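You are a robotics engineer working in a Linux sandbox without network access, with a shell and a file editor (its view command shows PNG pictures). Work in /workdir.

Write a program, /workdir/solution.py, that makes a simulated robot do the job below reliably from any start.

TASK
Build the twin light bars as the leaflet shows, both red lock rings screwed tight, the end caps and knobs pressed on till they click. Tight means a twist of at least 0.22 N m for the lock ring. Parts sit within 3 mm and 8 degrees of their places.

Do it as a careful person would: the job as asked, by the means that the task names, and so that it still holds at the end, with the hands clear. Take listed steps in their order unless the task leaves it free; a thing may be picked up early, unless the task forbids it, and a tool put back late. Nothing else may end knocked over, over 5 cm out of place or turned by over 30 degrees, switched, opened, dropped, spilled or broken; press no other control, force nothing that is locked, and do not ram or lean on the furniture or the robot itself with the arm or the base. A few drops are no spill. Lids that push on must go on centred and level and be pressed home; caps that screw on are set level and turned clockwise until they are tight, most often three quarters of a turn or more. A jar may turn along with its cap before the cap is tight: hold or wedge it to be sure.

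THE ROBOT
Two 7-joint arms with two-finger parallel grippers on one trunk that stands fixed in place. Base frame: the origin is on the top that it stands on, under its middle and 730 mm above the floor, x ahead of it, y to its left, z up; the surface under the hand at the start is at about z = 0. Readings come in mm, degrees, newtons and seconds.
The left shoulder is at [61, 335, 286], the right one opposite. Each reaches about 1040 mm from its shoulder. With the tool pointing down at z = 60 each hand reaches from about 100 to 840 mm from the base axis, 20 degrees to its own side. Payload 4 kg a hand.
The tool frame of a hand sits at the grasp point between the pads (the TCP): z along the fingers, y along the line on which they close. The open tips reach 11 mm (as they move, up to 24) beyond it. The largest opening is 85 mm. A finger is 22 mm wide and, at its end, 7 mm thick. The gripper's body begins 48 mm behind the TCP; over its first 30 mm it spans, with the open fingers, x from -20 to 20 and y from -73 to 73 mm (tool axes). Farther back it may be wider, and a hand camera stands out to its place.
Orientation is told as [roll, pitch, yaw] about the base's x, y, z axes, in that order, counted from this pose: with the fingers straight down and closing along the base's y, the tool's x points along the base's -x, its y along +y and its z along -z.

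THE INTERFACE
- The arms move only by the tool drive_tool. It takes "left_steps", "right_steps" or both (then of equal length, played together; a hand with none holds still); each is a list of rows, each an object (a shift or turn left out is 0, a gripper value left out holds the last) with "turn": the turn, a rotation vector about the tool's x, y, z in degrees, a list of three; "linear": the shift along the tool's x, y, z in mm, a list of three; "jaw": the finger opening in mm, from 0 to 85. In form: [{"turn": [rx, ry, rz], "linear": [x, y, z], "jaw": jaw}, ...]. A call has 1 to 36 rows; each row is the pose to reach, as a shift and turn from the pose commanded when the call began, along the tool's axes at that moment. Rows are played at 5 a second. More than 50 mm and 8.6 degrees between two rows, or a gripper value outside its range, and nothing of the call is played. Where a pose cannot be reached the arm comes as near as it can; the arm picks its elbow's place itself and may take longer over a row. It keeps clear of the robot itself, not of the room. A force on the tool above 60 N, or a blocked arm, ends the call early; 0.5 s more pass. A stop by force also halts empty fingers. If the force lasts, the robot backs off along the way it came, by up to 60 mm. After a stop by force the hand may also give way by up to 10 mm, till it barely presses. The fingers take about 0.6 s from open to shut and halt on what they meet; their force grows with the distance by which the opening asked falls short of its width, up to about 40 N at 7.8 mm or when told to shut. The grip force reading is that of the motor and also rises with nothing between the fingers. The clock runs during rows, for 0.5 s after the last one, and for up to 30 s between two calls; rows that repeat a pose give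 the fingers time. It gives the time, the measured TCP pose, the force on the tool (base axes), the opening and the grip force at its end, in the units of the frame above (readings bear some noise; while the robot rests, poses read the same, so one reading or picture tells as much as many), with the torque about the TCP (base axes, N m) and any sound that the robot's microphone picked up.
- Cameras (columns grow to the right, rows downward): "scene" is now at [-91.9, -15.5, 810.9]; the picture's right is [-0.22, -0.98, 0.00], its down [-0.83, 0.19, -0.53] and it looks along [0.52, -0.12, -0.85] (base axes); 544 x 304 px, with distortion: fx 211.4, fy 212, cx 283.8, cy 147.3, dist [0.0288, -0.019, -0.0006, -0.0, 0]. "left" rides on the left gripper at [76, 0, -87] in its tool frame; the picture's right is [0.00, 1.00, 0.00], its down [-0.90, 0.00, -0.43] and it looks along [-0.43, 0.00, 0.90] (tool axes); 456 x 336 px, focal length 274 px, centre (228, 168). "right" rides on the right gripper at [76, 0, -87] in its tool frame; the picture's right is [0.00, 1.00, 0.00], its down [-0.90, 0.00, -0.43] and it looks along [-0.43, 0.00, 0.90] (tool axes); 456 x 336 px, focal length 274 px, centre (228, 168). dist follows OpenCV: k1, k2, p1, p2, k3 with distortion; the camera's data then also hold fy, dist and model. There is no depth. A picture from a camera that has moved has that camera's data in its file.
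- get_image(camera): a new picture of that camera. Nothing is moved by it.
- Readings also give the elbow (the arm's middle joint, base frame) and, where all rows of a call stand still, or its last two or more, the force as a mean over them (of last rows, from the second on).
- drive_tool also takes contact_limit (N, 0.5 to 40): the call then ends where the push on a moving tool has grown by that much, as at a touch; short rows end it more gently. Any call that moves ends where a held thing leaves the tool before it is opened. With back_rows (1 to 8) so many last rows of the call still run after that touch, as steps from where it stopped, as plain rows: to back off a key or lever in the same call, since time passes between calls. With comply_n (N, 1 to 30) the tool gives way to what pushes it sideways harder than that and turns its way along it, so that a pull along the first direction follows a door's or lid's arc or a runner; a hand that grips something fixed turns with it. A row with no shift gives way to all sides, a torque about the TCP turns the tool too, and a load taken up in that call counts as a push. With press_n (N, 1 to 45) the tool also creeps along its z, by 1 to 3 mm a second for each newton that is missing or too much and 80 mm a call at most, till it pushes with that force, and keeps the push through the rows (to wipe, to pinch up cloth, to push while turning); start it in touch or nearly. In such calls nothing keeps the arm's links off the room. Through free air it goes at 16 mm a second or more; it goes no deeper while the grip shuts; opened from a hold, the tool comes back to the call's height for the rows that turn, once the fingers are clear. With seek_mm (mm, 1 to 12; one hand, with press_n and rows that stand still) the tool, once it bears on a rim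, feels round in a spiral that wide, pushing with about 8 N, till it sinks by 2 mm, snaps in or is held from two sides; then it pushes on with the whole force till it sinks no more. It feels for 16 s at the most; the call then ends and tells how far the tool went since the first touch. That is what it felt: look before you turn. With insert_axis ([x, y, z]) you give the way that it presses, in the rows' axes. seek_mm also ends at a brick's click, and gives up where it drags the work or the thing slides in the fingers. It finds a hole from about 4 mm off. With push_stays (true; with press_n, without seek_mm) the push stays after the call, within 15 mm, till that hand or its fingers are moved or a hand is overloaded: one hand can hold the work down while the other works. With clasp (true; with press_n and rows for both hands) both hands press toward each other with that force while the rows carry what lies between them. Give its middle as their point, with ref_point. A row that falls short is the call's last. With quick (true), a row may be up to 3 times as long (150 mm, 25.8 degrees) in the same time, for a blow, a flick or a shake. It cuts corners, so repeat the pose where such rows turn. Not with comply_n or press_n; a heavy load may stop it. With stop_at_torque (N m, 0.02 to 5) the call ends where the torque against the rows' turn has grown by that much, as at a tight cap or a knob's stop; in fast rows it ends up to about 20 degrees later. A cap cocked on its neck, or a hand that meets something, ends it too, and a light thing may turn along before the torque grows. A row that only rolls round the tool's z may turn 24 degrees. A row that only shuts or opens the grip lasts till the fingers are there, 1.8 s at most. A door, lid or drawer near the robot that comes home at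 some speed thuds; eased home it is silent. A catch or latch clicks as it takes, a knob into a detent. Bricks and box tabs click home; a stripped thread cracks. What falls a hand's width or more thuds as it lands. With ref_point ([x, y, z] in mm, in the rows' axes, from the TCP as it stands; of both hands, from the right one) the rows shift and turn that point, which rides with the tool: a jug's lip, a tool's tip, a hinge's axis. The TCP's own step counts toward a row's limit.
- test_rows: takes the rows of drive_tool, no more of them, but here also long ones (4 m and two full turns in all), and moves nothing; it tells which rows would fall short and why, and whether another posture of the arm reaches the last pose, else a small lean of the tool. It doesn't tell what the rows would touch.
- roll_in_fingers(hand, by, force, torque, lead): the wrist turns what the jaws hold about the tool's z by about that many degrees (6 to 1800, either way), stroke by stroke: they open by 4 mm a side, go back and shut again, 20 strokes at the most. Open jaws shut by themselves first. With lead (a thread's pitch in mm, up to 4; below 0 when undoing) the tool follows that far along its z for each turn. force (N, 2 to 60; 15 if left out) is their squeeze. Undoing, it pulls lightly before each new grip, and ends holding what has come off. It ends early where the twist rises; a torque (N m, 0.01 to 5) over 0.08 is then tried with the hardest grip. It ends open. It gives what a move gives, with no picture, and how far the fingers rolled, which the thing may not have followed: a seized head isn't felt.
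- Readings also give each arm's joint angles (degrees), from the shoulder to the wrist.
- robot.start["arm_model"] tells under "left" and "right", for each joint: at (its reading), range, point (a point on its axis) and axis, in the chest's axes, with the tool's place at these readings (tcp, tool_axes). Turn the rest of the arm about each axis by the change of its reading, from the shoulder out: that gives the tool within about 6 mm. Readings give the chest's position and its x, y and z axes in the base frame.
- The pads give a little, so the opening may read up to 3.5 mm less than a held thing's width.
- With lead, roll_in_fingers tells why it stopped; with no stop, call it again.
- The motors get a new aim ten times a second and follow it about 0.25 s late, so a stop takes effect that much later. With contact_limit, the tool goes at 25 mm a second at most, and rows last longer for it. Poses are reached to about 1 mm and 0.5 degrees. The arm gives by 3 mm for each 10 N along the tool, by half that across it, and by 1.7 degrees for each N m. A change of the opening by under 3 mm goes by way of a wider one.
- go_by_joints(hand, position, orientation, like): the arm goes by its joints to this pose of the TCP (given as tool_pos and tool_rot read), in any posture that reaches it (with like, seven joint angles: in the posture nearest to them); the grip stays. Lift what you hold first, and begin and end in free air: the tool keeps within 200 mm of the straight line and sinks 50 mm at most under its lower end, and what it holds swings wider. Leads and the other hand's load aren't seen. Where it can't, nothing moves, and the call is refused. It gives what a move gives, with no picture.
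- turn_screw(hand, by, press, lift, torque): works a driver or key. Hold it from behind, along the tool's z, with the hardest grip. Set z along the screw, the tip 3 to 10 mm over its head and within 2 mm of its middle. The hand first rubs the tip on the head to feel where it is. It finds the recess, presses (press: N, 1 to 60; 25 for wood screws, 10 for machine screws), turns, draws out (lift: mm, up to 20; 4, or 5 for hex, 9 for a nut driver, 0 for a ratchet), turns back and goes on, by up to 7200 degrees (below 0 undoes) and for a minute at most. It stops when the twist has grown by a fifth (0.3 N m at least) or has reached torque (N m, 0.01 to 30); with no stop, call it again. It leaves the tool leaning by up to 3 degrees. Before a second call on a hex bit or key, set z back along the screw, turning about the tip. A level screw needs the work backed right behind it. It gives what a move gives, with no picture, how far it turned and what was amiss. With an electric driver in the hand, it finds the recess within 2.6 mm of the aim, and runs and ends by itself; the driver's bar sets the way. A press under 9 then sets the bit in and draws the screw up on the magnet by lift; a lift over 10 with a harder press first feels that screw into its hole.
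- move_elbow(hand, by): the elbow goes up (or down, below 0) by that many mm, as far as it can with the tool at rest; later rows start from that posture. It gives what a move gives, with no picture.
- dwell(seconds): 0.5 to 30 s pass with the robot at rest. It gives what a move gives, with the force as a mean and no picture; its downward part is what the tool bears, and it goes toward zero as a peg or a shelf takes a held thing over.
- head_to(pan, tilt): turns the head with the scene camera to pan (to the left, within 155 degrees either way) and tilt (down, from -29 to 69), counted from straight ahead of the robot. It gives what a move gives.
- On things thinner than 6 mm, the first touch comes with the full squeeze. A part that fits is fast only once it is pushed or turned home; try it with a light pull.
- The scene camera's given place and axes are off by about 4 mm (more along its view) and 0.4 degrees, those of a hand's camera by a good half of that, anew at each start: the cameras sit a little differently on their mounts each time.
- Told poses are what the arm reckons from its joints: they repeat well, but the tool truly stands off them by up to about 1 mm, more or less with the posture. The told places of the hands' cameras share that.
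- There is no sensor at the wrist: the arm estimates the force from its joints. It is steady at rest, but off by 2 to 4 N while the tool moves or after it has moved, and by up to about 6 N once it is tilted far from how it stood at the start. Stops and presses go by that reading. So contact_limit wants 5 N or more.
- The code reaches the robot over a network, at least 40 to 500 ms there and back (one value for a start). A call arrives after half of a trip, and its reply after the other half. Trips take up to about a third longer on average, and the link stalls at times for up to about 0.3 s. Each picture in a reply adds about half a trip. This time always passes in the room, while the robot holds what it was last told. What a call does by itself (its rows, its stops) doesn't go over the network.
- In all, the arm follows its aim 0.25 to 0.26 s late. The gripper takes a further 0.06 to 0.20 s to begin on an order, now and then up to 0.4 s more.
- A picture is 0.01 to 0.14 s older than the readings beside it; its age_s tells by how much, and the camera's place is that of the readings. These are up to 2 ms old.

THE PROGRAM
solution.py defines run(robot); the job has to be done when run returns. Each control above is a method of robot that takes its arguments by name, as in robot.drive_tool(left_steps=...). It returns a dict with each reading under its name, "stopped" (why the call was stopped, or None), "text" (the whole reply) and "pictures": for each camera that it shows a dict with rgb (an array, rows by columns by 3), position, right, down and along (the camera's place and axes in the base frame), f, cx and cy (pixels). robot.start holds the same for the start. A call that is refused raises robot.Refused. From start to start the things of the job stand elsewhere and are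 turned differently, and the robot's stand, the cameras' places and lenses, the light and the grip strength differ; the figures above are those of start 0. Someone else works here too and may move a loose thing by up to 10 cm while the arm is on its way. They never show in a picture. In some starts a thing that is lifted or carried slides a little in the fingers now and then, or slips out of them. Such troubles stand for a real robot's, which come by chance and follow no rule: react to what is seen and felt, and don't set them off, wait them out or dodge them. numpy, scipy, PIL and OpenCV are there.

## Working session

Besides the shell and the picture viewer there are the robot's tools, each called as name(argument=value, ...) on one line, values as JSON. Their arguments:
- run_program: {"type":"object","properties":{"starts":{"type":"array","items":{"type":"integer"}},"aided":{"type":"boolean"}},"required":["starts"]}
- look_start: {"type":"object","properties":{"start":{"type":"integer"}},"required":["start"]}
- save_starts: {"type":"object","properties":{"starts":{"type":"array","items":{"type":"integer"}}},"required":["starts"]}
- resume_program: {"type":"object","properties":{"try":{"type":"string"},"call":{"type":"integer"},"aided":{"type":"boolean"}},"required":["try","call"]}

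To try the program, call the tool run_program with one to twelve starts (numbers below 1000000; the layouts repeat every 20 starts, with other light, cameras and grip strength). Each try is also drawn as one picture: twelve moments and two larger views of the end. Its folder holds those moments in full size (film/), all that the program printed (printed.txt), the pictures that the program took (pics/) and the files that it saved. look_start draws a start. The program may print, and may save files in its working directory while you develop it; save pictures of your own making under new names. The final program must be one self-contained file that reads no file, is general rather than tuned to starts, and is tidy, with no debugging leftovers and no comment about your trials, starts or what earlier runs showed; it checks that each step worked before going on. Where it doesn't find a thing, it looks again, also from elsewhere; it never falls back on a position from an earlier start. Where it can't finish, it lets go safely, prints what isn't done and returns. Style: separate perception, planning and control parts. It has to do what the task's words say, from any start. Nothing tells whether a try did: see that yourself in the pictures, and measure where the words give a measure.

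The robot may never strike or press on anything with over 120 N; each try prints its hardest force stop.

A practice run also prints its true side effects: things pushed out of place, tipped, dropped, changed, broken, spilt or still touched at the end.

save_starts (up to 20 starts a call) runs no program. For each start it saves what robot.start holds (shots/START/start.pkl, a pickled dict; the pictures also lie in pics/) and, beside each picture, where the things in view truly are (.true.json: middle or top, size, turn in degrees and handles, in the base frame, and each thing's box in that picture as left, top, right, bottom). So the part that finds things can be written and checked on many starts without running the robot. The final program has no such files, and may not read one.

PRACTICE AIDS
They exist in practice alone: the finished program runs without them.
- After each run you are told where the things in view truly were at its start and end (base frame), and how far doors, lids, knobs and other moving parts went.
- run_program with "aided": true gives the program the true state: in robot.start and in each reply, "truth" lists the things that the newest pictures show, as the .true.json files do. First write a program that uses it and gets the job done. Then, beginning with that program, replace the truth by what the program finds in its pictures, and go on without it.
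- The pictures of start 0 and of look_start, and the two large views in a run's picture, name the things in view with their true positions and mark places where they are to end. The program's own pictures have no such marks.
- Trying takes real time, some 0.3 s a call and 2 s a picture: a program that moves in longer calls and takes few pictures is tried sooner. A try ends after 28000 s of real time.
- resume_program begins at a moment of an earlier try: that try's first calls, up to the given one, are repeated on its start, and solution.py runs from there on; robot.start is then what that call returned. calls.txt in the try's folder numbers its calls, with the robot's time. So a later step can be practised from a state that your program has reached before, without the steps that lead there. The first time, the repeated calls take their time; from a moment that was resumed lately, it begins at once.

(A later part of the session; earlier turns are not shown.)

```bash
cd /workdir/dev; cat src/e_depth.py src/f_reach.py
```

```text
def cells_of(points):
    cells = np.round((points[..., :2] - CORNER) / CELL).astype(np.int32)
    return np.clip(cells, 0, np.array(GRID.shape[:2]) - 1)


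def disc(radius):
    reach = int(radius / CELL)
    return np.uint8(length(np.indices((2 * reach + 1,) * 2).T - reach) <= reach + 0.3)


def stamp(heights, hull, height):
    """Sets the cells under a convex hull to a height."""
    cv2.fillConvexPoly(heights, cv2.convexHull(np.int32(cells_of(hull)[:, ::-1])), float(height))


def hulls_of(parts):
    return [hull for part in parts for hull in part.hulls()]


def shape_of(parts):
    shapes = [part.kind.shape.placed(part.pose) for part in parts]
    return sum(shapes[1:], shapes[0])


def unblocked(view, target, others):
    """A view without whatever of the others stands between the camera and the target."""
    points = (0.8 * target.points + 0.2 * target.middle)[::3]
    hulls = []
    for other in others:
        local = inverse(other.pose)
        hulls += [carry(other.pose, solid.corners) for solid in other.kind.shape.solids
                  if other is not target and solid.hides(carry(local, points), carry(local, view.pose[:3, 3])).any()]
    return view.without(hulls)


class Bench:
    """What is known of the table: the plinth, the parts on and around it, and the heights of all else."""
    BARE = -50.0

    def __init__(self):
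        self.plinth = None
        self.fitted, self.loose = [], []
        self.clutter = np.full(GRID.shape[:2], self.BARE, np.float32)
        self.work_area = np.zeros(GRID.shape[:2], np.uint8)
        self.last_seen = {}

    def built(self):
        return [self.plinth] + [seat.placed(self.plinth.pose) for seat in self.fitted] if self.plinth else []

    def known(self):
        return self.built() + self.loose

    def assembly(self):
        """The plinth and everything that is fitted to it, as one part."""
        return Part(replace(PLINTH, shape=shape_of([Part(PLINTH, np.eye(4))] + self.fitted)), self.plinth.pose)

    def below(self, seat):
        """The fitted parts that this seat stands on."""
        return [other for other in self.fitted if apart(other.pose, seat.pose) < 1]

    def lacking(self, kind):
        """How many parts of a kind are neither fitted nor known to be loose."""
        return sum(part.kind is kind for part in SEATS) - sum(part.kind is kind for part in self.fitted + self.loose)

    def forget(self, part):
        """Takes a part off the list of the loose ones, and keeps its place as one to look for it."""
        self.last_seen[part.kind] = part.middle
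        if part in self.loose:
            self.loose.remove(part)

    # ---- From views of the whole table

    def find_plinth(self, rounds):
        """Finds the bare plinth in the best of some rounds of pictures, and tells whether it did."""
        best = max([Fit()] + [fit for views in rounds for fit in search(views, PLINTH, 0)], key=lambda fit: fit.score)
        note("plinth found", round(best.score, 2))  #DEV
        self.plinth = Part(PLINTH, best.pose) if best.score > PLINTH.clarity else None
        return self.plinth is not None

    def calibrate(self, views):
        """Gives the camera's true place on the hand, from views of the bare plinth from several sides."""
        def mount(values):
            return CAMERA_MOUNT @ pose_of(values[:3], values[3:6])

        def plinth(values):
            return self.plinth.pose @ upright(values[6], values[7], 0, values[8])

        fit = fit_edges(views, PLINTH.shape, lambda values, view: inverse(view.tool @ mount(values)) @ plinth(values),
                        (3, 3, 4, 0.5, 0.5, 0.5, 5, 5, 3), reaches=(8, 8, 6, 4, 3, 2, 2, 1.5, 1.5))
        note("mount", fit.values, round(fit.support, 2))  #DEV
        if fit.support < 0.5:
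            return None
        self.plinth.pose = plinth(fit.values)
        return mount(fit.values)

    def take_stock(self, views):
        """Finds the parts that stand on the table, the tall ones first as they may hide the others."""
        self.loose = []
        for kind in KINDS:
            for fit in search([view.without(hulls_of(self.known()), 1) for view in views], kind, self.lacking(kind)):
                if fit.score > 0.25: note("found" if self.lacking(kind) and fit.score > kind.clarity else "spare", kind.name, fit.pose[:3, 3], round(fit.score, 2))  #DEV
                alone = all(apart(fit.pose, part.pose) > 18 for part in self.loose)
                if self.lacking(kind) and fit.score > kind.clarity and alone:
                    self.loose.append(Part(kind, fit.pose))
        stamp(self.work_area, np.vstack(hulls_of(self.known())), 1)

    def map_clutter(self, rounds):
        """Takes the heights of everything that is no part of the kit."""
        for first, *others in zip(*rounds):
            points = raised_points([first.without(hulls_of(self.known()), 6), *others])
            np.maximum.at(self.clutter, tuple(cells_of(points).T), points[:, 2])
        self.clutter = cv2.morphologyEx(self.clutter, cv2.MORPH_CLOSE, disc(20))

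    def review(self, views):
        """Follows the plinth if it was moved, and forgets the loose parts that are no longer in their places."""
        whole = self.assembly()
        fit = settle(views, whole, play=12)
        if fit.score < 2 * PLINTH.clarity:
            fit = max([fit] + search(views, whole.kind, 0), key=lambda fit: fit.score)
        note("review plinth", fit.pose[:2, 3] - whole.pose[:2, 3], round(fit.score, 2))  #DEV
        if fit.score > 1.5 * PLINTH.clarity:
            self.plinth.pose = fit.pose
        for part in list(self.loose):
            seeing = [unblocked(view, part, self.known()) for view in showing(views, part)]
            fit = fit_part(seeing, part, (1, 1, 0, 0, 0, 0), (3, 2, 2))
            if fit.score < 0.85 * part.kind.clarity or not part.stands:
                note("review gone", part.kind.name, part.pose[:3, 3], round(fit.score, 2))  #DEV
                self.forget(part)

    def suspects(self, views, first_views, kind):
        """Places to look closely for a missing part: where its colours have appeared, and where it may stand."""
        views = [view.without(hulls_of(self.known()[1:]), 1) for view in views]
        changes = [view.changed_since(first) for view, first in zip(views, first_views)]
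        rankings = [likely_spots(changes, patch, LEVELS) for patch in kind.patches if patch[0] != "pale"]
        spots = [spots[rank] for rank in range(self.lacking(kind) + 2) for spots in rankings if rank < len(spots)]
        spots += [Part(kind, fit.pose).middle for fit in search(views, kind, 0) if fit.score > 0.7 * kind.clarity]
        spots += [self.last_seen.get(kind, self.plinth.middle) * (1, 1, 0) + (0, 0, 20), self.plinth.middle + (0, 0, 25)]
        note("suspects", kind.name, *np.round(spots).astype(int))  #DEV
        return [spot for i, spot in enumerate(spots) if all(length(spot - other) > 30 for other in spots[:i])]

    # ---- From close views

    def overlap(self, part):
        """The share of a supposed part that lies within things already known."""
        points = carry(part.pose, np.vstack([points for _, points in part.kind.patches]))
        inside = [solid.contains(carry(inverse(other.pose), points))
                  for other in self.known() for solid in other.kind.shape.solids]
        return np.any(inside, axis=0).mean()

    def identify(self, views, kind, spot):
        """Looks for a part that lies in any way near a spot, and lists it as loose if it is there."""
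        reach = int((45 + kind.extent) / CELL)
        window = GRID[tuple(slice(max(cell - reach, 0), cell + reach) for cell in cells_of(spot))]
        for place in likely_spots(views, kind.patches[0], LEVELS, window)[:6]:
            poses = tumbled_guesses(views, kind, place)
            if len(poses) == 0 or self.overlap(Part(kind, poses[0])) > 0.6:
                continue
            fit = fit_tumbled([unblocked(view, Part(kind, poses[0]), self.known()) for view in views], kind, poses)
            part = Part(kind, fit.pose)
            if kind is TUBE and lean_of(part.pose) > 90:
                part.pose = part.pose @ turned_about(kind.middle, (180, 0, 0))
            note("identify", kind.name, part.middle, "lean", round(lean_of(part.pose)), round(fit.support, 2), round(fit.colour, 2), "overlap", round(self.overlap(part), 2), round(fit.score, 2))  #DEV
            if fit.score > 0.85 * kind.clarity and self.overlap(part) < 0.3 and len(showing(views, part)) > 1:
                if part.stands:
                    part.pose = upright(*part.middle[:2], 0, yaw_of(part.pose))
                for view in views: view.fits.append((kind.name, part.pose))  #DEV
                for hull in part.hulls():
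                    stamp(self.clutter, hull, self.BARE)
                self.loose.append(part)
                return True
        return False

    def locate(self, view, part):
        """Brings a loose part's pose up to date, and tells how well it is seen: from 1 up, plainly."""
        fit = settle([unblocked(view, part, self.known())], part, play=90 if part.stands else 6)
        plainness = fit.score / (part.kind.clarity * (0.8 if part.stands else 0.6))
        if part.kind is ADAPTER and part.stands:
            peg = fit_pose([view], PEG, fit.pose, (0.5, 0.5, 0, 0, 0, 8), reaches=(2, 2, 1.5, 1.5, 1.5))
            fit.pose = upright(*fit.pose[:3, 3], yaw_of(peg.pose))
        note("locate", part.kind.name, fit.pose[:3, 3], fit.pose[:2, 3] - part.pose[:2, 3], round(angle_between(fit.pose, part.pose)), round(fit.score, 2))  #DEV
        view.fits.append((part.kind.name, fit.pose))  #DEV
        if plainness > 1:
            part.pose = fit.pose
        return plainness

    def sight(self, view, seat):
        """Where a seat is, by the plinth and by the parts right under it; None if they aren't seen."""
        view = unblocked(view, self.plinth, self.loose)
        fit = fit_pose([view], self.assembly().kind.shape, self.plinth.pose, (3, 3, 0, 0, 0, 1))
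        note("plinth", fit.pose[:2, 3] - self.plinth.pose[:2, 3], round(yaw_of(fit.pose), 2), round(fit.support, 2))  #DEV
        view.fits.append(("plinth", fit.pose))  #DEV
        if fit.support < 0.35:
            return None
        self.plinth.pose = fit.pose
        if self.below(seat):
            fit = fit_pose([view], shape_of(self.below(seat)[-2:]), fit.pose, (1, 1, 0, 0, 0, 0), reaches=(3, 2, 1.5, 1.5))
            note("tower", fit.pose[:2, 3] - self.plinth.pose[:2, 3], round(fit.support, 2))  #DEV
            view.fits += [(p.kind.name, fit.pose @ p.pose) for p in self.below(seat)[-2:]]  #DEV
        return fit.pose @ seat.pose if fit.support > 0.3 else None

    def gap_on(self, view, seat):
        """How far the part on a seat stands over its place; infinite if it isn't seen there."""
        place = self.plinth.pose @ seat.pose
        fits = [fit_part([view], Part(seat.kind, raised(place, gap)), (0.3, 0.3, 3, 0, 0, 0), (4, 3, 2, 2, 1.5))
                for gap in (0, 5, 10)]
        best = max(fits, key=lambda fit: fit.support)
        note("seated", best.pose[:3, 3] - place[:3, 3], round(best.colour, 2), round(best.support, 2))  #DEV
        view.fits.append((seat.kind.name, best.pose))  #DEV
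        return best.pose[2, 3] - place[2, 3] if best.support > 0.35 else np.inf

    def adopt(self, seat):
        """Counts a part as fitted that has come to rest on this seat by itself."""
        for part in self.loose:
            offset = inverse(self.plinth.pose @ seat.pose) @ part.pose
            play = THREAD_LENGTH if seat.kind is RING else seat.kind.entry / 2 * seat.kind.clicks
            if part.kind is seat.kind and length(offset[:2, 3]) < 3 and lean_of(offset) < 8 and -4 < offset[2, 3] < play + 3:
                self.loose.remove(part)
                self.fitted.append(seat)
                return


# =============================================================================
# Planning
# =============================================================================

SIDES = {"left": 1, "right": -1}
SHOULDER = np.array([60.0, 330, 286])
COLUMNS, COLUMN_RADIUS = np.array([(60, 330), (0, 0), (60, -330)]), 62
UPPER_ARM, FOREARM, WRIST_TO_TCP = 421.0, 314.5, 309.5

# Tool poses (x, y, z, yaw, tilt) of the left arm; the right arm's are their mirror images.
LOOKOUTS = ((340, 270, 310, 125, -10), (290, 40, 310, 140, -10), (400, 170, 310, 80, 0), (440, 210, 310, 25, 0),
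            (440, 60, 380, 10, -25), (330, 80, 310, 0, 0))
STEREO_STEPS = ((0, 0), (45, 0), (0, -45))
PARKED, PARKED_JOINTS = (380, 470, 370, 120, 0), [-88, 21, -88, 90, 21, 89, 60]


def tool_pose(x, y, z, yaw, tilt=0.0):
    """The tool pointing down, then tilted about its closing line (camera upward)."""
    return upright(x, y, z, yaw) @ pose_of(turn=(0, tilt, 0)) @ DOWN


def own_side(side, x, y, z, yaw, tilt):
    return tool_pose(x, SIDES[side] * y, z, SIDES[side] * yaw, tilt)


def shoulder_of(side):
    return SHOULDER * (1, SIDES[side], 1)


def wrist_of(tool):
    return tool[:3, 3] - WRIST_TO_TCP * tool[:3, 2]


class Posture:
    """An arm with its elbow up and its tool at a pose."""

    def __init__(self, side, tool):
        self.wrist = wrist_of(tool)
        line = self.wrist - shoulder_of(side)
        self.span = length(line)
        line /= self.span
        level = length(line[:2])
        ahead = np.array([line[0], line[1], 0]) / level
        self.out = SIDES[side] * np.array([-ahead[1], ahead[0], 0])
        self.up = (0, 0, level) - line[2] * ahead
        span = min(max(self.span, 150), 730)
        along = (UPPER_ARM ** 2 - FOREARM ** 2 + span ** 2) / (2 * span)
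        upper_arm = along * line + np.sqrt(UPPER_ARM ** 2 - along ** 2) * self.up
        self.elbow = shoulder_of(side) + upper_arm
        self.lead = upper_arm @ ahead  # near zero, the shoulder may flip over
        forearm = (self.wrist - self.elbow) / length(self.wrist - self.elbow)
        in_tool = forearm @ tool[:3, :3]
        inward = forearm[2] * ahead - (0, 0, forearm @ ahead)
        self.bend, self.roll, self.twist = np.degrees(np.arctan2(
            (length(in_tool[:2]), -SIDES[side] * in_tool[1], tool[:3, 2] @ self.out),
            (in_tool[2], in_tool[0], tool[:3, 2] @ inward)))

    def swivel(self, elbow):
        """The angle by which an elbow has swung outward from the raised one."""
        return np.degrees(np.arctan2((elbow - self.wrist) @ self.out, (elbow - self.wrist) @ self.up))

    def strain(self):
        """A cost for how near the arm is to its limits; infinite beyond them."""
        used = np.array([(self.span - 660) / 60, (300 - self.span) / 45, (90 - self.lead) / 130, (self.bend - 98) / 16,
                         (20 - self.bend) / 21, (abs(self.roll) - 120) / 48, (abs(self.twist) - 90) / 50]).clip(0)
        return 2 * used @ used + self.span / 1000 + abs(self.roll) / 500 if used.max() < 1 else np.inf

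    def forearm_points(self):
        return (np.linspace(self.wrist, self.elbow, 8)[:, None] + dots(45, -25)).reshape(-1, 3)


def lean_and_yaw(tool):
    """Splits a tool's orientation into a turn about the vertical and a lean after it."""
    axis = np.cross(tool[:3, 2], (0, 0, 1))
    lean = axis / (length(axis) + 1e-12) * lean_of(tool @ DOWN)
    return lean, yaw_of(pose_of(turn=-lean) @ tool @ DOWN)


def line_between(start, goal, stride, full_turns=0):
    """Poses from start to goal, at most a stride and a row's turn apart."""
    (lean, yaw), (end_lean, end_yaw) = lean_and_yaw(start), lean_and_yaw(goal)
    shift, turn = goal[:3, 3] - start[:3, 3], wrapped(end_yaw - yaw) + 360 * full_turns
    count = int(max(length(shift) / stride, (abs(turn) + length(end_lean - lean)) / 8.3)) + 1
    return [pose_of(start[:3, 3] + share * shift, lean + share * (end_lean - lean))
            @ upright(yaw=yaw + share * turn) @ DOWN for share in np.arange(1, count + 1) / count]


def route_between(side, start, goal):
    """A way to the goal that keeps the wrist off its stops and goes round the arm's own column."""
    def end_roll(poses):
        return abs(np.unwrap([Posture(side, pose).roll for pose in poses], period=360)[-1])

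    def radial(pose):
        return (wrist_of(pose) - shoulder_of(side)) * (1, 1, 0)

    least = min(length(radial(start)), length(radial(goal)), 380)
    routes = [[start] + [shifted(pose, radial(pose) * max(least / length(radial(pose)) - 1, 0))
                         for pose in line_between(start, goal, 32, turns)] for turns in (0, 1, -1)]
    return min(routes, key=lambda route: end_roll(route) + len(route))
```

```bash
cd /workdir/dev; cat src/g_plan.py src/h_arm.py
```

```text
class Terrain:
    """The heights of all obstacles, grown by a series of margins."""
    MARGINS = (-5, -2.5, 0, 2.5, 5, 7.5, 10, 15)
    COSTS = (200, 60, 25, 10, 4, 2, 1, 0.5)
    OVER_ALL_PARTS = DECK + STICK.height + 8

    def __init__(self, clutter, parts):
        self.heights = np.full_like(clutter, Bench.BARE)
        for hull in sorted(hulls_of(parts), key=lambda hull: hull[:, 2].max()):
            stamp(self.heights, hull, hull[:, 2].max())
        self.heights = np.maximum(self.heights, clutter)
        self.layers = np.dstack([(cv2.dilate if margin > 0 else cv2.erode)(self.heights, disc(abs(margin))) + margin
                                 for margin in self.MARGINS])

    def overlaps(self, points):
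        return self.layers[tuple(cells_of(points).T)] - points[:, 2:]

    def crowding(self, points):
        """A cost for how near these points come to an obstacle or to the robot's own columns."""
        room = length(points[::5, None, :2] - COLUMNS).min() - COLUMN_RADIUS
        return ((self.overlaps(points) > 0).any(0) | np.less(room, self.MARGINS)) @ self.COSTS

    def blocks(self, points):
        return (self.heights[tuple(cells_of(points).T)] > points[:, 2]).any()

    def way(self, side, start, goal, openings, load=None):
        """Poses that take a hand and its load to the goal in an arch over everything.

        An empty hand stays higher than any part could stand, as parts may have been moved.
        """
        points = np.vstack([hand_points(round(opening)) for opening in openings] + ([load.points] if load else []))
        floor = 15 if load or apart(start, goal) < 30 else self.OVER_ALL_PARTS
        route = route_between(side, start, goal)
        bodies = [carry(pose, points) for pose in route]
        lifts = [max(self.overlaps(body)[:, -1].max(), floor - body[:, 2].min()) for body in bodies]
        needed = ndimage.maximum_filter1d([pose[2, 3] + lift for pose, lift in zip(route, lifts)], 5)
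        arch = np.minimum(np.maximum.accumulate(needed), np.maximum.accumulate(needed[::-1])[::-1])
        corners = [start] + [raised(pose, max(height - pose[2, 3], 0)) for pose, height in zip(route, arch)] + [goal]
        return [pose for a, b in zip(corners, corners[1:]) for pose in line_between(a, b, 34 if apart(a, b) > 0.1 else 20)]


LOOK_HEIGHT, HOVER_GAP, HOVER_BACK = 50, 20, 25
PICK_SLACK, TIGHT_SLACK = 16, 8
MOST_LEAN, TIP_GAP = 62, 1.5
DETOUR_COST, FAILURE_COST = 15, 30


def grip_on(kind, yaw=0, tilt=0):
    """The usual grip of an upright part, with the pads as deep at any tilt of the tool."""
    pinch = tip_reach(kind.width) - 4
    lowest = 4 * np.cos(np.radians(tilt)) + 11 * abs(np.sin(np.radians(tilt)))
    tool = tool_pose(0, 0, kind.grip_height - pinch - 4 + lowest, yaw, tilt) @ pose_of((0, 0, -pinch))
    return Load(kind, inverse(tool), kind.width)


@lru_cache
def all_grips(kind):
    """Every way to hold a part, across its axis or by its ends, each with a cost for how slight it is."""
    pinches = [(tool_pose(0, 0, z, yaw, tilt), width) for z, yaw, width in kind.holds for tilt in range(0, 360, 15)]
    if kind.height < WIDE_OPEN - 5:
        pinches += [(pose_of(kind.middle, (turn, 0, 0)) @ tool_pose(0, 0, 0, 0, tilt), kind.height)
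                    for turn in (90, -90) for tilt in range(0, kind.symmetry or 1, 90)]
    grips = [(0, grip_on(kind, yaw)) for yaw in (0, 180)]
    for (tool, width), aside, depth in product(pinches, (0, 4, -4), (3, 8)):
        held = inverse(tool @ pose_of((aside, 0, depth - tip_reach(width))))
        if carry(held, kind.shape.corners)[:, 2].min() > -45:
            grips.append(((10 - depth) / 2 + abs(aside) / 8 + width / 30, Load(kind, held, width)))
    return grips


@lru_cache
def spins(step):
    """The turns about z by all multiples of a step."""
    return np.array([upright(yaw=yaw) for yaw in range(0, 360, step)])


def alike(kind, pose):
    """The poses that are the same to a part as this one."""
    return pose @ spins(kind.symmetry or 10)


def handy(tool):
    """Whether a tool points more or less down and closes more or less on the level."""
    return -tool[2, 2] > np.cos(np.radians(MOST_LEAN)) and abs(tool[2, 1]) < 0.3


def tip_height(tool, opening):
    return carry(tool, finger_hulls(opening)[:2])[..., 2].min()


def ways_down(load):
    """The ways to set a load on the table at the origin, as (cost, its pose), from the cheapest up.

    A squat part may be let go with a slight lean, from which it settles on its base.
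    """
    turns = [(0, (0, 0, 0))] + [(DETOUR_COST, turn) for turn in 90 * np.vstack([np.eye(3)[:2], -np.eye(3)[:2]])]
    if load.kind.height <= 30:
        turns += [(4, turn / 5) for _, turn in turns[1:]]
    if load.kind is TUBE:
        turns.append((0, (0, 180, 0)))
    ways = []
    for cost, turn in turns:
        pose = pose_of(turn=turn) @ pose_of(-load.kind.middle)
        pose = raised(pose, -carry(pose, load.kind.shape.corners)[:, 2].min())
        tool = pose @ inverse(load.pose)
        fall = max(TIP_GAP - tip_height(tool, load.width), 0)
        if handy(tool) and fall < 200 / load.kind.height:
            ways.append((cost + fall + lean_of(tool @ DOWN) / 8, raised(pose, fall)))
    return sorted(ways, key=lambda way: way[0])


@dataclass
class Move:
    """A way to take a part to a goal: the arm, how it holds the part, and the tool's pose at both ends."""
    cost: float = np.inf
    side: str = None
    load: Load = None
    release: np.ndarray = None
    grasp: np.ndarray = None
    part: Part = None
    opening: float = 0  # of the fingers as they come down around the part
    seat: Part = None  # none where the goal is a free spot on the table


class Planner:
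    """Chooses parts, arms and grips that are in reach and keep the hand clear."""

    def __init__(self, bench):
        self.bench = bench
        self.failures = []  # (side, tool pose) that did not work out for the present step

    def terrain(self, without=None):
        return Terrain(self.bench.clutter, [part for part in self.bench.known() if part is not without])

    def terrain_at(self, seat):
        """The obstacles around a seat, without what stands on it or under it."""
        bench = self.bench
        beside = [other.placed(bench.plinth.pose) for other in bench.fitted if other not in bench.below(seat)]
        return Terrain(bench.clutter, beside + bench.loose)

    def effort(self, side, tool, terrain, rise):
        """A cost for an arm to come down to a tool pose and to rise from it again."""
        posture = Posture(side, tool)
        failures = sum(side == other_side and length((tool - other)[:3, 3]) < 40 and angle_between(tool, other) < 25
                       for other_side, other in self.failures)
        return (max(posture.strain(), Posture(side, raised(tool, rise)).strain())
                + FAILURE_COST * failures + 200 * terrain.blocks(posture.forearm_points()))

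    def easiest(self, side, tools, terrain, opening, rise=LOOK_HEIGHT, surcharges=0):
        """The cost and the index of the easiest of these poses for an arm to come down to."""
        efforts = np.array([self.effort(side, tool, terrain, rise) for tool in tools]) + surcharges
        best = np.inf, 0
        for index in np.argsort(efforts):
            if efforts[index] < best[0]:
                best = min(best, (efforts[index] + terrain.crowding(carry(tools[index], hand_points(opening))), index))
        return best

    # ---- Moves

    def to_seat(self, seat):
        """The cheapest move of a standing part to this seat."""
        kind, goal, best = seat.kind, self.bench.plinth.pose @ seat.pose, Move()
        terrains = {part: self.terrain(without=part) for part in self.bench.loose if part.kind is kind and part.stands}
        at_seat, rise, opening = self.terrain_at(seat), kind.entry + HOVER_GAP, kind.width + PICK_SLACK
        yaws = {ADAPTER: range(0, 90, 15), BATTERY: (0, 180)}.get(kind, (0,))
        for tilt, yaw, side in product((0, 10, -10, 20, -20, 30, -30, 40, -40), yaws, SIDES):
            if abs(tilt) / 4 + 1 > best.cost:
                break
            load = grip_on(kind, yaw, tilt)
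            releases = alike(kind, goal) @ inverse(load.pose)
            placing, release = self.easiest(side, releases, at_seat, kind.width + TIGHT_SLACK, rise)
            for part, terrain in terrains.items():
                grasps = alike(kind, part.pose) @ inverse(load.pose)
                picking, grasp = self.easiest(side, grasps, terrain, opening, max(goal[2, 3] + rise, 130))
                cost = picking + placing + abs(tilt) / 4 + apart(part.pose, goal) / 200
                if cost < best.cost:
                    best = Move(cost, side, load, releases[release], grasps[grasp], part, opening, seat)
        return best

    def free_spots(self, terrain):
        """A few places in the work area with the most room around them, each with a cost."""
        room = CELL * ndimage.distance_transform_edt(terrain.heights < 0)
        costs = (80 - room).clip(0) / 10 + length((GRID - (330, 0)) / (100, 200))
        costs[self.bench.work_area == 0] = np.inf
        spots = []
        for _ in range(5):
            cell = np.unravel_index(costs.argmin(), costs.shape)
            spots.append((costs[cell], GRID[cell]))
            costs[length(GRID - GRID[cell]) < 90] = np.inf
        return [(cost - spots[0][0], spot) for cost, spot in spots if cost < np.inf]

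    def righting_cost(self, goal, terrain):
        """A cost for taking up a part that lies like this with a leaning tool, so as to stand it up."""
        heading = np.degrees(np.arctan2(goal[1, 2], goal[0, 2]))
        tools = [tool_pose(*goal[:2, 3], 28, heading + turn, tilt) for turn, tilt in ((0, 45), (180, -45))]
        return min(self.easiest(side, tools, terrain, 40)[0] for side in SIDES)

    def landing(self, side, load, terrain, spots, limit=np.inf):
        """The cheapest way under a limit for an arm to set its load down on one of the spots."""
        best = Move(limit)
        for (way_cost, rest), (spot_cost, spot) in product(ways_down(load), spots):
            if way_cost + spot_cost + 1 > best.cost:
                continue
            goals = upright(*spot) @ spins(30) @ rest
            surcharges = [way_cost + spot_cost + terrain.crowding(Part(load.kind, goal).points)
                          + (self.righting_cost(goal, terrain) if abs(rest[2, 2]) < 0.5 else 0) for goal in goals]
            releases = goals @ inverse(load.pose)
            cost, index = self.easiest(side, releases, terrain, load.width + PICK_SLACK, 130, surcharges)
            if cost < best.cost:
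                best = Move(cost, side, load, releases[index])
        return best

    def put_down(self, side, load):
        terrain = self.terrain()
        return self.landing(side, load, terrain, self.free_spots(terrain))

    def set_aside(self, part):
        """The cheapest move of a part to a free spot: upright, or else so that the next move can right it."""
        terrain = self.terrain(without=part)
        spots, options, best = self.free_spots(terrain), [], Move()
        poses = part.pose @ spins(part.kind.symmetry if part.kind.symmetry and part.stands or part.kind is BATTERY else 15)
        for slightness, load in all_grips(part.kind):
            grasps = [tool for tool in poses @ inverse(load.pose) if handy(tool) and tip_height(tool, load.width) > TIP_GAP]
            ways = ways_down(load) if grasps else []
            if ways:
                costs = [slightness + lean_of(tool @ DOWN) / 8 + 10 * abs(tool[2, 1]) for tool in grasps]
                options.append((min(costs) + ways[0][0], ways[0][0], load, grasps, costs))
        for (least, way_cost, load, grasps, costs), side in product(sorted(options, key=lambda option: option[0]), SIDES):
            if least + 3 > best.cost:
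                break
            opening = min(load.width + TIGHT_SLACK + 2, WIDE_OPEN)
            picking, grasp = self.easiest(side, grasps, terrain, opening, 130, costs)
            move = self.landing(side, load, terrain, spots, best.cost - picking - 1) if picking < np.inf else Move()
            if move.side:
                best = replace(move, cost=picking + move.cost, grasp=grasps[grasp], part=part, opening=opening)
        return best

    def next_move(self, seat):
        """The move that serves this seat best; parts that have fallen are stood up first."""
        strays = sorted((part for part in self.bench.loose if not part.stands), key=lambda part: -part.middle[2])
        for part in strays:
            move = self.set_aside(part)
            if move.side:
                return move
        moves = [self.to_seat(seat)]
        if moves[0].cost > 3 * DETOUR_COST:
            detours = [self.set_aside(part) for part in self.bench.loose if part.kind is seat.kind]
            moves += [replace(move, cost=move.cost + 2 * DETOUR_COST) for move in detours]
        return min(moves, key=lambda move: move.cost)

    # ---- Places to look and to work from

    def close_lookouts(self, spot):
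        """An arm, and tool poses from which its camera sees a spot from near by and from all sides."""
        terrain = self.terrain()
        floor = DECK + 30 + max(kind.height * (self.bench.lacking(kind) > 0) for kind in KINDS)
        plans = {side: [] for side in SIDES}
        for quarter in range(0, 360, 90):
            tools, costs = [], []
            for turn, (slant, tilt), distance in product((0, -30, 30), ((35, 0), (35, -20), (15, 0), (15, 20)),
                                                         (180, 220, 280, 360, 440)):
                tool = tool_pose(0, 0, 0, quarter + turn, tilt)
                eye = carry(tool_pose(*spot, quarter + turn, -slant), (0, 0, -distance))
                tools.append(shifted(tool, eye - (tool @ CAMERA_MOUNT)[:3, 3]))
                hidden = terrain.blocks(np.linspace(spot, eye, 60)[8:])
                costs.append(distance / 50 + abs(turn) / 60 - slant / 20 + 8 * hidden + 99 * (tools[-1][2, 3] < floor))
            for side, plan in plans.items():
                cost, index = self.easiest(side, tools, terrain, WIDE_OPEN, 20, costs)
                plan += [(cost - 20, tools[index])] if cost < 20 else []
        side = min(plans, key=lambda side: sum(cost for cost, _ in plans[side]))
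        return side, sorted((tool for _, tool in plans[side]), key=lambda tool: Posture(side, tool).roll)

    def label_lookout(self, battery):
        """An arm and a tool pose that see one long side of the battery, with a frame in which that side faces -y."""
        options = [(frame @ tool_pose(0, -25, 95, yaw, tilt), frame)
                   for frame, yaw, tilt in product(battery.pose @ spins(180), (90, 60, 120), (0, -20))]
        tools, terrain = [tool for tool, _ in options], self.terrain()
        _, index, side = min((*self.easiest(side, tools, terrain, WIDE_OPEN), side) for side in SIDES)
        return side, *options[index]

    def over_seat(self, seat, near_side):
        """An arm and its easiest grasp from straight above on a part that is on its seat."""
        tools = alike(seat.kind, self.bench.plinth.pose @ seat.pose) @ inverse(grip_on(seat.kind).pose)
        terrain, opening = self.terrain_at(seat), seat.kind.width + TIGHT_SLACK
        _, index, side = min((*self.easiest(side, tools, terrain, opening, surcharges=3 * (side != near_side)), side)
                             for side in SIDES)
        return side, tools[index]


# =============================================================================
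# Control
# =============================================================================


class Setback(Exception):
    """A step did not go as planned."""


class OutOfReach(Setback):
    """An arm cannot get to a pose from its present posture."""


class Arm:
    """One arm with its gripper and its camera."""

    def __init__(self, robot, side):
        self.robot, self.side = robot, side
        self.mount = CAMERA_MOUNT
        self.load = None
        self.sounds = []
        self.read(robot.start)
        self.aim = self.pose

    def read(self, reply):
        """Takes the readings from a reply, and gives the reason if its call was stopped."""
        def reading(name):
            return np.array(reply[f"{self.side}_{name}"], float)

        turn = Rotation.from_euler("xyz", reading("tool_rot"), degrees=True).as_rotvec(degrees=True)
        self.pose = pose_of(reading("tool_pos"), turn) @ DOWN
        self.opening, self.joints, self.elbow = float(reading("width")), reading("joint angles"), reading("elbow")
        self.sounds += [line[6:].strip() for line in reply["text"].splitlines() if line.startswith("heard:")]
        if "heard:" in reply["text"] or reply["stopped"] and "changed by as much" not in reply["stopped"]: note("reply", str(reply["stopped"])[:95], self.sounds[-2:], reading("ft_force"))  #DEV
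        self.reply = reply  #DEV
        return reply["stopped"]

    def heard(self, sound):
        return any(sound in line for line in self.sounds)

    def holds_load(self):
        return self.load is not None and self.opening > self.load.width - 4

    def rows(self, poses, **more):
        steps = [inverse(self.aim) @ pose for pose in poses]
        return {f"{self.side}_steps": [{"linear": step[:3, 3].tolist(), "turn": turn_of(step).tolist(), **more}
                                       for step in steps]}

    def can_follow(self, *legs):
        """Whether the arm can go through these lists of poses, as far as that can be tested."""
        skip = sum(map(len, legs)) // 30 + 1
        try:
            reply = self.robot.test_rows(**self.rows([pose for leg in legs for pose in leg[::-skip][::-1]]))
        except self.robot.Refused:
            note("test refused")  #DEV
            return True
        if "fall short" in reply["text"]: note("test", reply["text"][:200].replace("\n", " "))  #DEV
        return "fall short" not in reply["text"]

    def drive(self, poses, jaw=None, **options):
        """Plays the poses as rows, and gives the reason if that was stopped."""
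        for first in range(0, len(poses), 36):
            batch = poses[first:first + 36]
            rows = self.rows(batch) if jaw is None else self.rows(batch, jaw=float(min(jaw, WIDE_OPEN)))
            stopped = self.read(self.robot.drive_tool(**rows, **options))
            short = length((self.pose - batch[-1])[:3, 3]) > 8 or angle_between(self.pose, batch[-1]) > 3
            self.aim = self.pose if stopped or short else batch[-1]
            if short and not stopped: note("short", batch[-1][:3, 3], lean_and_yaw(batch[-1]), self.pose[:3, 3], self.joints, [x[:200] for x in self.reply["text"].splitlines() if not x.startswith(("left_", "right_", "chest", "head", "clock"))])  #DEV
            if self.load and (not self.holds_load() or "left the tool" in str(stopped)):
                raise Setback(f"the {self.load.kind.name} slipped out of the fingers")
            if stopped:
                return stopped
            if short:
                raise OutOfReach(f"the {self.side} arm fell short")
        return None

    def move(self, poses, jaw=None, **options):
        """Plays the poses and comes to rest; any stop is a setback."""
        easing = line_between(([self.aim] + poses)[-2], poses[-1], 7)
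        stopped = self.drive(poses[:-1] + easing + poses[-1:], jaw, **options)
        if stopped:
            raise Setback(stopped)

    def slide(self, goal, stride=15, **options):
        """Goes straight to a pose."""
        self.move(line_between(self.aim, goal, stride), **options)

    def rise(self, height):
        """Goes straight up, as far as the arm reaches."""
        with suppress(OutOfReach):
            self.slide(raised(self.aim, height))

    def travel(self, goal, terrain, jaw=None):
        """Goes over all obstacles to the goal."""
        openings = {self.opening, self.opening if jaw is None else jaw}
        self.move(terrain.way(self.side, self.aim, goal, openings, self.load), jaw)

    def awkward(self):
        """Whether the shoulder, the elbow or the wrist has drifted toward its limits."""
        swivel = Posture(self.side, self.pose).swivel(self.elbow)
        return self.joints[[1, 5]].min() < 6 or np.abs(self.joints[[0, 2, 4]]).max() > 135 or not -45 < swivel < 65

    def unwind(self, pose):
        """Goes by the joints into the usual posture, with the tool pointing down at this pose."""
        with suppress(self.robot.Refused):
            self.read(self.robot.go_by_joints(hand=self.side, position=pose[:3, 3].tolist(),
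                                              orientation=[0, 0, float(yaw_of(pose @ DOWN))], like=PARKED_JOINTS))
            self.aim = self.pose
        if self.awkward(): note("unwind failed", self.joints)  #DEV

    def push(self, goal, stride, force):
        """Goes toward a pose till something pushes back with this force."""
        with suppress(OutOfReach):
            self.drive(line_between(self.aim, goal, stride), contact_limit=force)

    def set_jaw(self, opening):
        self.drive([self.aim], opening)

    def let_go(self, slack):
        opening, self.load = self.load.width + slack, None
        self.set_jaw(opening)

    def look(self, tag=""):
        """Takes a picture; it also tells the tool's pose more finely than the readings do."""
        reply = self.robot.get_image(camera=self.side)
        self.read(reply)
        view = View(reply["pictures"][self.side], self.mount, self.opening)
        self.aim = view.tool
        record(self, reply, view, tag)  #DEV
        return view
```

```bash
cd /workdir/dev; cat src/i_build.py src/z_dev.py
```

```text
class Builder:
    """Does the job step by step, with one arm at a time."""
    TRIES = 12

    def __init__(self, robot):
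        self.robot = robot
        self.arms = {side: Arm(robot, side) for side in SIDES}
        self.arm = self.arms["left"]
        self.bench = Bench()
        self.planner = Planner(self.bench)
        self.first_rounds, self.rounds = [], 0
        self.finished = []

    # ---- Getting about

    def go(self, goal, jaw=None):
        self.arm.travel(goal, self.planner.terrain(), jaw)

    def park(self, arm):
        """Takes an arm out of the way and into its usual posture."""
        goal = own_side(arm.side, *PARKED)
        if apart(arm.aim, goal) > 10:
            try:
                arm.travel(goal, self.planner.terrain())
            except OutOfReach:
                arm.slide(raised(arm.aim, max(goal[2, 3] - arm.aim[2, 3], 0)))
        if np.abs(arm.joints - PARKED_JOINTS).max() > 30 or arm.awkward() or apart(arm.aim, goal) > 10:
            arm.unwind(goal)

    def use(self, side):
        """Makes this arm the working one, in a good posture and with the other one out of its way."""
        for other in SIDES.keys() - {side}:
            self.park(self.arms[other])
        self.arm = self.arms[side]
        if self.arm.awkward():
            self.park(self.arm)

    # ---- Looking around

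    def look_from(self, tool, tag=""):
        """A picture from a pose, or from as near to it as the arm comes."""
        with suppress(OutOfReach):
            self.go(tool, WIDE_OPEN)
        return self.arm.look(tag)

    def look_around(self, steps):
        """Rounds of pictures of the whole table: one round for each step aside from the lookouts."""
        rounds = [[] for _ in steps]
        for side in SIDES:
            self.use(side)
            for (x, y, *rest), (views, (dx, dy)) in product(LOOKOUTS, zip(rounds, steps)):
                views.append(self.look_from(own_side(side, x + dx, y + dy, *rest), "survey"))
        return rounds

    def calibrate(self, side):
        """Finds a camera's true place on its hand by looking at the plinth from several sides."""
        self.use(side)
        x, y = self.bench.plinth.pose[:2, 3]
        tools = [tool_pose(x - 20, y, z, SIDES[side] * yaw) for yaw, z in ((0, 190), (90, 160), (180, 140), (250, 170))]
        mount = self.bench.calibrate([self.look_from(tool, "calib") for tool in tools])
        if mount is None:
            raise Setback("the plinth is not seen clearly")
        self.arm.mount = mount

    def get_bearings(self):
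        """Finds the plinth, the cameras' places, the parts and the obstacles; from other places at each try."""
        self.use("right")
        steps = np.add(STEREO_STEPS, (-15 * (self.rounds % 3), 20 * (self.rounds % 2)))
        self.rounds += 1
        rounds = self.look_around(steps)
        if not self.bench.find_plinth(rounds):
            raise Setback("the plinth is not found")
        for side in reversed(SIDES):
            self.calibrate(side)
        for views in rounds:
            for view, (side, _) in zip(views, product(SIDES, LOOKOUTS)):
                view.pose = view.tool @ self.arms[side].mount
        self.bench.take_stock(rounds[0])
        for view in sum(rounds, []):
            view.cache.clear()
        self.bench.map_clutter(rounds)
        self.first_rounds = list(zip(steps, rounds))
        return True

    def inspect(self, kind, spot):
        """Looks closely for a missing part around a spot, and tells whether it is there."""
        side, tools = self.planner.close_lookouts(spot)
        self.use(side)
        note("inspect", kind.name, spot, side, len(tools))  #DEV
        return len(tools) > 1 and self.bench.identify([self.look_from(tool, "close") for tool in tools], kind, spot)

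    def take_stock(self):
        """Checks all parts' places, and searches for the parts that are missing; from other places each time."""
        step, first_views = self.first_rounds[self.rounds % len(self.first_rounds)]
        self.rounds += 1
        views, = self.look_around([step])
        self.bench.review(views)
        for kind in KINDS:
            for spot in self.bench.suspects(views, first_views, kind) if self.bench.lacking(kind) else ():
                if self.bench.lacking(kind):
                    self.inspect(kind, spot)

    # ---- Picking up and putting down

    def locate(self, part, least=1.0, tag=""):
        """Looks at a loose part and brings its pose up to date; it is a setback if it has gone."""
        if self.bench.locate(self.arm.look(tag), part) < least:
            self.bench.forget(part)
            raise Setback(f"the {part.kind.name} is not where it was")

    def read_label(self, battery):
        """Turns the battery's frame so that its print faces -y, toward the knobs as the leaflet has it."""
        side, lookout, battery.pose = self.planner.label_lookout(battery)
        self.use(side)
        self.planner.failures.append((side, lookout))
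        self.go(lookout, WIDE_OPEN)
        self.locate(battery, tag="label")
        self.planner.failures.pop()
        if not shows_label(self.arm.look(), battery.pose):
            battery.pose = battery.pose @ upright(yaw=180)

    def rehearse(self, move):
        """Whether the working arm can make the whole move from its present posture."""
        above, terrain = raised(move.grasp, LOOK_HEIGHT), self.planner.terrain(without=move.part)
        return self.arm.can_follow(terrain.way(move.side, self.arm.aim, above, [move.opening]), [move.grasp],
                                   terrain.way(move.side, move.grasp, move.release, [move.load.width], move.load))

    def approach(self, seat):
        """Brings an open hand over the next part to move, and gives the move as a close look bears it out."""
        for part in self.bench.loose:
            if part.kind is seat.kind is BATTERY and part.stands:
                self.read_label(part)
        for _ in range(10):
            move = self.planner.next_move(seat)
            if move.side is None:
                raise Setback(f"no {seat.kind.name} is found within reach")
            note("plan", move.part.kind.name, "to seat" if move.seat else "aside", move.side, round(move.cost, 1), move.load.width, move.grasp[:3, 3], lean_and_yaw(move.grasp)[0], round(lean_and_yaw(move.grasp)[1]), move.release[:3, 3], lean_and_yaw(move.release)[0], round(lean_and_yaw(move.release)[1]), "ends at lean", round(lean_of(move.release @ move.load.pose)))  #DEV
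            self.use(move.side)
            self.planner.failures.append((move.side, move.grasp))
            if not self.rehearse(move):
                self.planner.failures.append((move.side, move.release))
                continue
            planned = copy(move.part)
            self.go(raised(move.grasp, LOOK_HEIGHT), move.opening)
            self.locate(move.part, tag="above")
            if length(move.part.middle - planned.middle) < 5 and angle_between(move.part.pose, planned.pose) < 12:
                return replace(move, grasp=move.part.pose @ inverse(planned.pose) @ move.grasp)
            self.planner.failures.pop()
        raise Setback(f"no way is found to take the {seat.kind.name}")

    def pick(self, move):
        """Comes down around the part, notes how it sits between the fingers, and grips it."""
        arm, part, load = self.arm, move.part, copy(move.load)
        arm.slide(raised(move.grasp, LOOK_HEIGHT - 5))
        arm.slide(move.grasp, 5, contact_limit=12)
        self.locate(part, least=0.3, tag="at")
        seen = inverse(arm.aim) @ part.pose
        offset = (seen - load.pose)[:3, 3]
        if part.stands and length(offset) > 5:
            raise Setback(f"the {part.kind.name} has moved")
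        load.pose = shifted(load.pose, offset * (1, 0, 1))
        if part.kind is ADAPTER:
            load.pose = load.pose @ upright(yaw=wrapped(yaw_of(inverse(load.pose) @ seen), 90))
        self.bench.forget(part)
        arm.set_jaw(0)
        note("grip", offset, arm.opening, arm.joints)  #DEV
        if not -3.6 < arm.opening - load.width < 2:
            arm.set_jaw(move.opening)
            raise Setback(f"the {part.kind.name} is not properly in the fingers")
        arm.load = load

    def watch_load(self, tag=""):
        """Takes a picture, brings the load's pose up to date by it, and gives it without the load."""
        view, load = self.arm.look(tag), self.arm.load
        if not self.arm.holds_load():
            raise Setback(f"the {load.kind.name} slipped out of the fingers")
        fit = fit_load(view, load)
        view.fits.append((load.kind.name, fit.pose))  #DEV
        if fit.support > 0.35:
            load.pose = inverse(view.tool) @ fit.pose
        return view.without(load.placed(view.tool).hulls())

    def put_down(self, move):
        """Sets the load gently on the table, and looks how it has come to rest."""
        arm, goal = self.arm, Part(move.load.kind, move.release @ move.load.pose)
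        self.planner.failures.append((arm.side, move.release))
        self.go(raised(move.release, HOVER_GAP))
        self.watch_load("aside")
        release = goal.pose @ inverse(arm.load.pose)
        arm.slide(raised(release, 8), 4)
        arm.push(raised(release, -0.5), 1.5, 6)
        arm.let_go(PICK_SLACK)
        self.bench.forget(goal)
        self.planner.failures.pop()
        arm.rise(Terrain.OVER_ALL_PARTS - tip_height(release, move.load.width))
        return self.inspect(goal.kind, goal.middle)

    # ---- Fitting

    def line_up(self, move):
        """Brings the load just over its seat, and gives the tool's pose with the load seated."""
        def seated(place):
            tools = alike(kind, place) @ inverse(self.arm.load.pose)
            return min(tools, key=lambda tool: angle_between(move.release, tool))

        kind = move.seat.kind
        goal = seated(self.bench.plinth.pose @ move.seat.pose)
        self.go(shifted(raised(goal, kind.entry + HOVER_GAP), goal[:3, 0] * (-HOVER_BACK, -HOVER_BACK, 0)))
        place = self.bench.sight(self.watch_load("hover"), move.seat)
        if place is None:
            raise Setback(f"the seat of the {kind.name} is not seen")
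        self.arm.slide(raised(seated(place), kind.entry + HOVER_GAP - 4))
        for _ in range(3):
            over = raised(seated(place), kind.entry + 5)
            self.arm.slide(over, 4, contact_limit=12)
            self.watch_load("over")
            if length((raised(seated(place), kind.entry + 5) - over)[:3, 3]) < 1.5:
                break
        note("over", (self.arm.aim - seated(place))[:2, 3])  #DEV
        return seated(place)

    def push_home(self, kind, goal):
        """Lowers the load onto its seat, and gives the gap that is left under it."""
        landing = raised(goal, THREAD_LENGTH if kind is RING else 0)
        for force in (8, 14) if kind.clicks else (8,):
            self.arm.push(raised(landing, -12), 2.8 if kind is TUBE else 1.5, force)
            gap = self.arm.pose[2, 3] - landing[2, 3]
            note("push", round(gap, 1), self.arm.sounds)  #DEV
            if self.arm.heard("snap") or gap > kind.entry - 4:
                break
        return gap

    def insert(self, move):
        """Puts the load on its seat; where it catches on the way in, tries again a little to the side."""
        arm, kind = self.arm, move.seat.kind
        for x, y, yaw in ((0, 0, 0), (0, 0, 0), (0.9, 0, 4), (-0.9, 0, -4), (0, 0.9, -4), (0, -0.9, 4)):
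            goal = self.line_up(move) @ arm.load.pose @ upright(x, y, 0, yaw) @ inverse(arm.load.pose)
            arm.drive([raised(goal, kind.entry + 3)] if angle_between(goal, arm.aim) < 8 else [])
            arm.sounds.clear()
            if self.push_home(kind, goal) < max(kind.entry / 2, 3.5) * (kind is not RING) + 3.5 * (kind is RING):
                break
        else:
            raise Setback(f"the {kind.name} does not go onto its seat")
        arm.let_go(TIGHT_SLACK)
        self.bench.fitted.append(move.seat)
        arm.rise(LOOK_HEIGHT)

    def gap_on(self, seat):
        """Looks how far the part on a seat stands over its place; it is a setback if it isn't on there."""
        gap = self.bench.gap_on(self.arm.look("seat"), seat)
        if gap > 3.5 + (THREAD_LENGTH if seat.kind is RING else seat.kind.entry * seat.kind.clicks):
            self.bench.fitted.remove(seat)
            self.bench.forget(seat.placed(self.bench.plinth.pose))
            raise Setback(f"the {seat.kind.name} is not on its seat")
        return gap

    def come_over(self, seat, jaw):
        """Brings a hand straight over a fitted part, and gives the tool's pose for the usual grip on it."""
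        side, tool = self.planner.over_seat(seat, self.arm.side)
        self.use(side)
        self.planner.failures.append((side, tool))
        self.go(raised(tool, LOOK_HEIGHT), jaw)
        before = self.bench.plinth.pose
        if self.bench.sight(self.arm.look("come"), seat) is None:
            raise Setback("the plinth is not where it was")
        return self.bench.plinth.pose @ inverse(before) @ tool

    def press(self, seat):
        """Presses a knob or a cap home with the shut fingertips."""
        tool = self.come_over(seat, 0)
        on_top = raised(tool, seat.kind.height + tip_reach(0) - seat.kind.grip_height)
        self.arm.slide(raised(on_top, seat.kind.entry + 3), 6)
        self.arm.sounds.clear()
        for force in (10, 20):
            if not self.arm.heard("snap"):
                self.arm.push(raised(on_top, -12), 1.5, force)
                note("press", round(self.arm.pose[2, 3] - on_top[2, 3], 1), self.arm.sounds)  #DEV
        self.arm.rise(LOOK_HEIGHT - seat.kind.height)
        self.arm.set_jaw(seat.kind.width + TIGHT_SLACK)

    def tighten(self, seat):
        """Screws the lock ring down till it takes well over the twist asked for."""
        tool = self.come_over(seat, RING.width + TIGHT_SLACK)
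        self.arm.slide(raised(tool, THREAD_LENGTH - 1), 5, contact_limit=12)
        for _ in range(4):
            stopped = self.arm.read(self.robot.roll_in_fingers(hand=self.arm.side, by=1500, force=25,
                                                               torque=1.6 * TIGHT_TWIST, lead=THREAD_LEAD))
            self.arm.aim = self.arm.pose
            note("roll", self.arm.reply["fingers rolled"], self.arm.pose[:3, 3] - tool[:3, 3])  #DEV
            if stopped or self.arm.pose[2, 3] < tool[2, 3] - 3:
                break
        self.arm.rise(LOOK_HEIGHT)
        if "torque asked for" not in str(stopped):
            raise Setback("the lock ring has not come tight")

    def advance(self, seat):
        """Makes the next move toward filling a seat, and tells whether its part is fitted and fast."""
        self.bench.adopt(seat)
        fast = False
        if seat not in self.bench.fitted:
            move = self.approach(seat)
            self.pick(move)
            if move.seat is None:
                if not self.put_down(move):
                    raise Setback(f"the {move.part.kind.name} has not stayed where it was put")
                return False
            self.insert(move)
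            fast = self.arm.heard("snap") and not self.arm.heard("pop")
        elif seat.kind is not RING and not seat.kind.clicks:
            self.come_over(seat, seat.kind.width + TIGHT_SLACK)
        if seat.kind is RING:
            self.tighten(seat)
        elif seat.kind.clicks and not fast:
            self.press(seat)
        return self.gap_on(seat) < 3.5

    # ---- The whole job

    def free_hand(self):
        """Sets down what the working hand holds, or lifts the empty hand clear."""
        arm = self.arm
        if arm.holds_load():
            move = self.planner.put_down(arm.side, arm.load)
            if move.side is None:
                raise Setback(f"there is no room for the {arm.load.kind.name}")
            self.put_down(move)
        else:
            if arm.load:
                self.bench.forget(arm.load.placed(arm.pose))
                arm.let_go(TIGHT_SLACK)
            arm.rise(np.clip(300 - arm.aim[2, 3], 0, 2 * LOOK_HEIGHT))

    def persist(self, step, *arguments):
        """Repeats a step till it tells that it is done; after a setback, looks over the table first."""
        troubled = False
        self.planner.failures.clear()
        for _ in range(self.TRIES):
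            try:
                if troubled:
                    self.free_hand()
                    if self.first_rounds:
                        self.take_stock()
                troubled = False
                if step(*arguments):
                    return True
            except (Setback, self.robot.Refused) as setback:
                print(f"Setback: {setback}.")
                note("SETBACK", setback)  #DEV
                troubled = True
        return False

    def build(self):
        if self.persist(self.get_bearings):
            for seat in SEATS:
                note("STEP", seat.kind.name, self.arm.reply["clock"])  #DEV
                if not self.persist(self.advance, seat):
                    break
                self.finished.append(seat)
        for _ in range(3):
            with suppress(Setback, self.robot.Refused):
                self.free_hand()
                self.park(self.arm)
                break
        undone = [seat.kind.name for seat in SEATS if seat not in self.finished]
        print(f"Not done: {', '.join(undone)}." if undone else "The twin light bars are built.")


def run(robot):
    try:  #DEV
        Builder(robot).build()
    finally: dump()  #DEV


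import pickle, time
LOG=[]
import io
NOTES=io.StringIO()
np.set_printoptions(precision=1,suppress=True,linewidth=200)
def record(arm,reply,view,tag):
    p=dict(reply['pictures'][arm.side]); p['rgb']=None
    view.number=len(LOG); view.fits=[]
    LOG.append(dict(tag=tag,side=arm.side,pic=p,mount=arm.mount,width=arm.opening,truth=reply.get('truth'),fits=view.fits))
def dump(): open('notes.txt','w').write(NOTES.getvalue()); pickle.dump(LOG,open('log.pkl','wb'))
def note(*a): print('   ',len(LOG)-1,*[('%.1f'%x if isinstance(x,float) and abs(x)>1 and x!=round(x,2) else ' '.join(map(str,x)) if isinstance(x,tuple) else x) for x in a],file=NOTES,flush=True)
```

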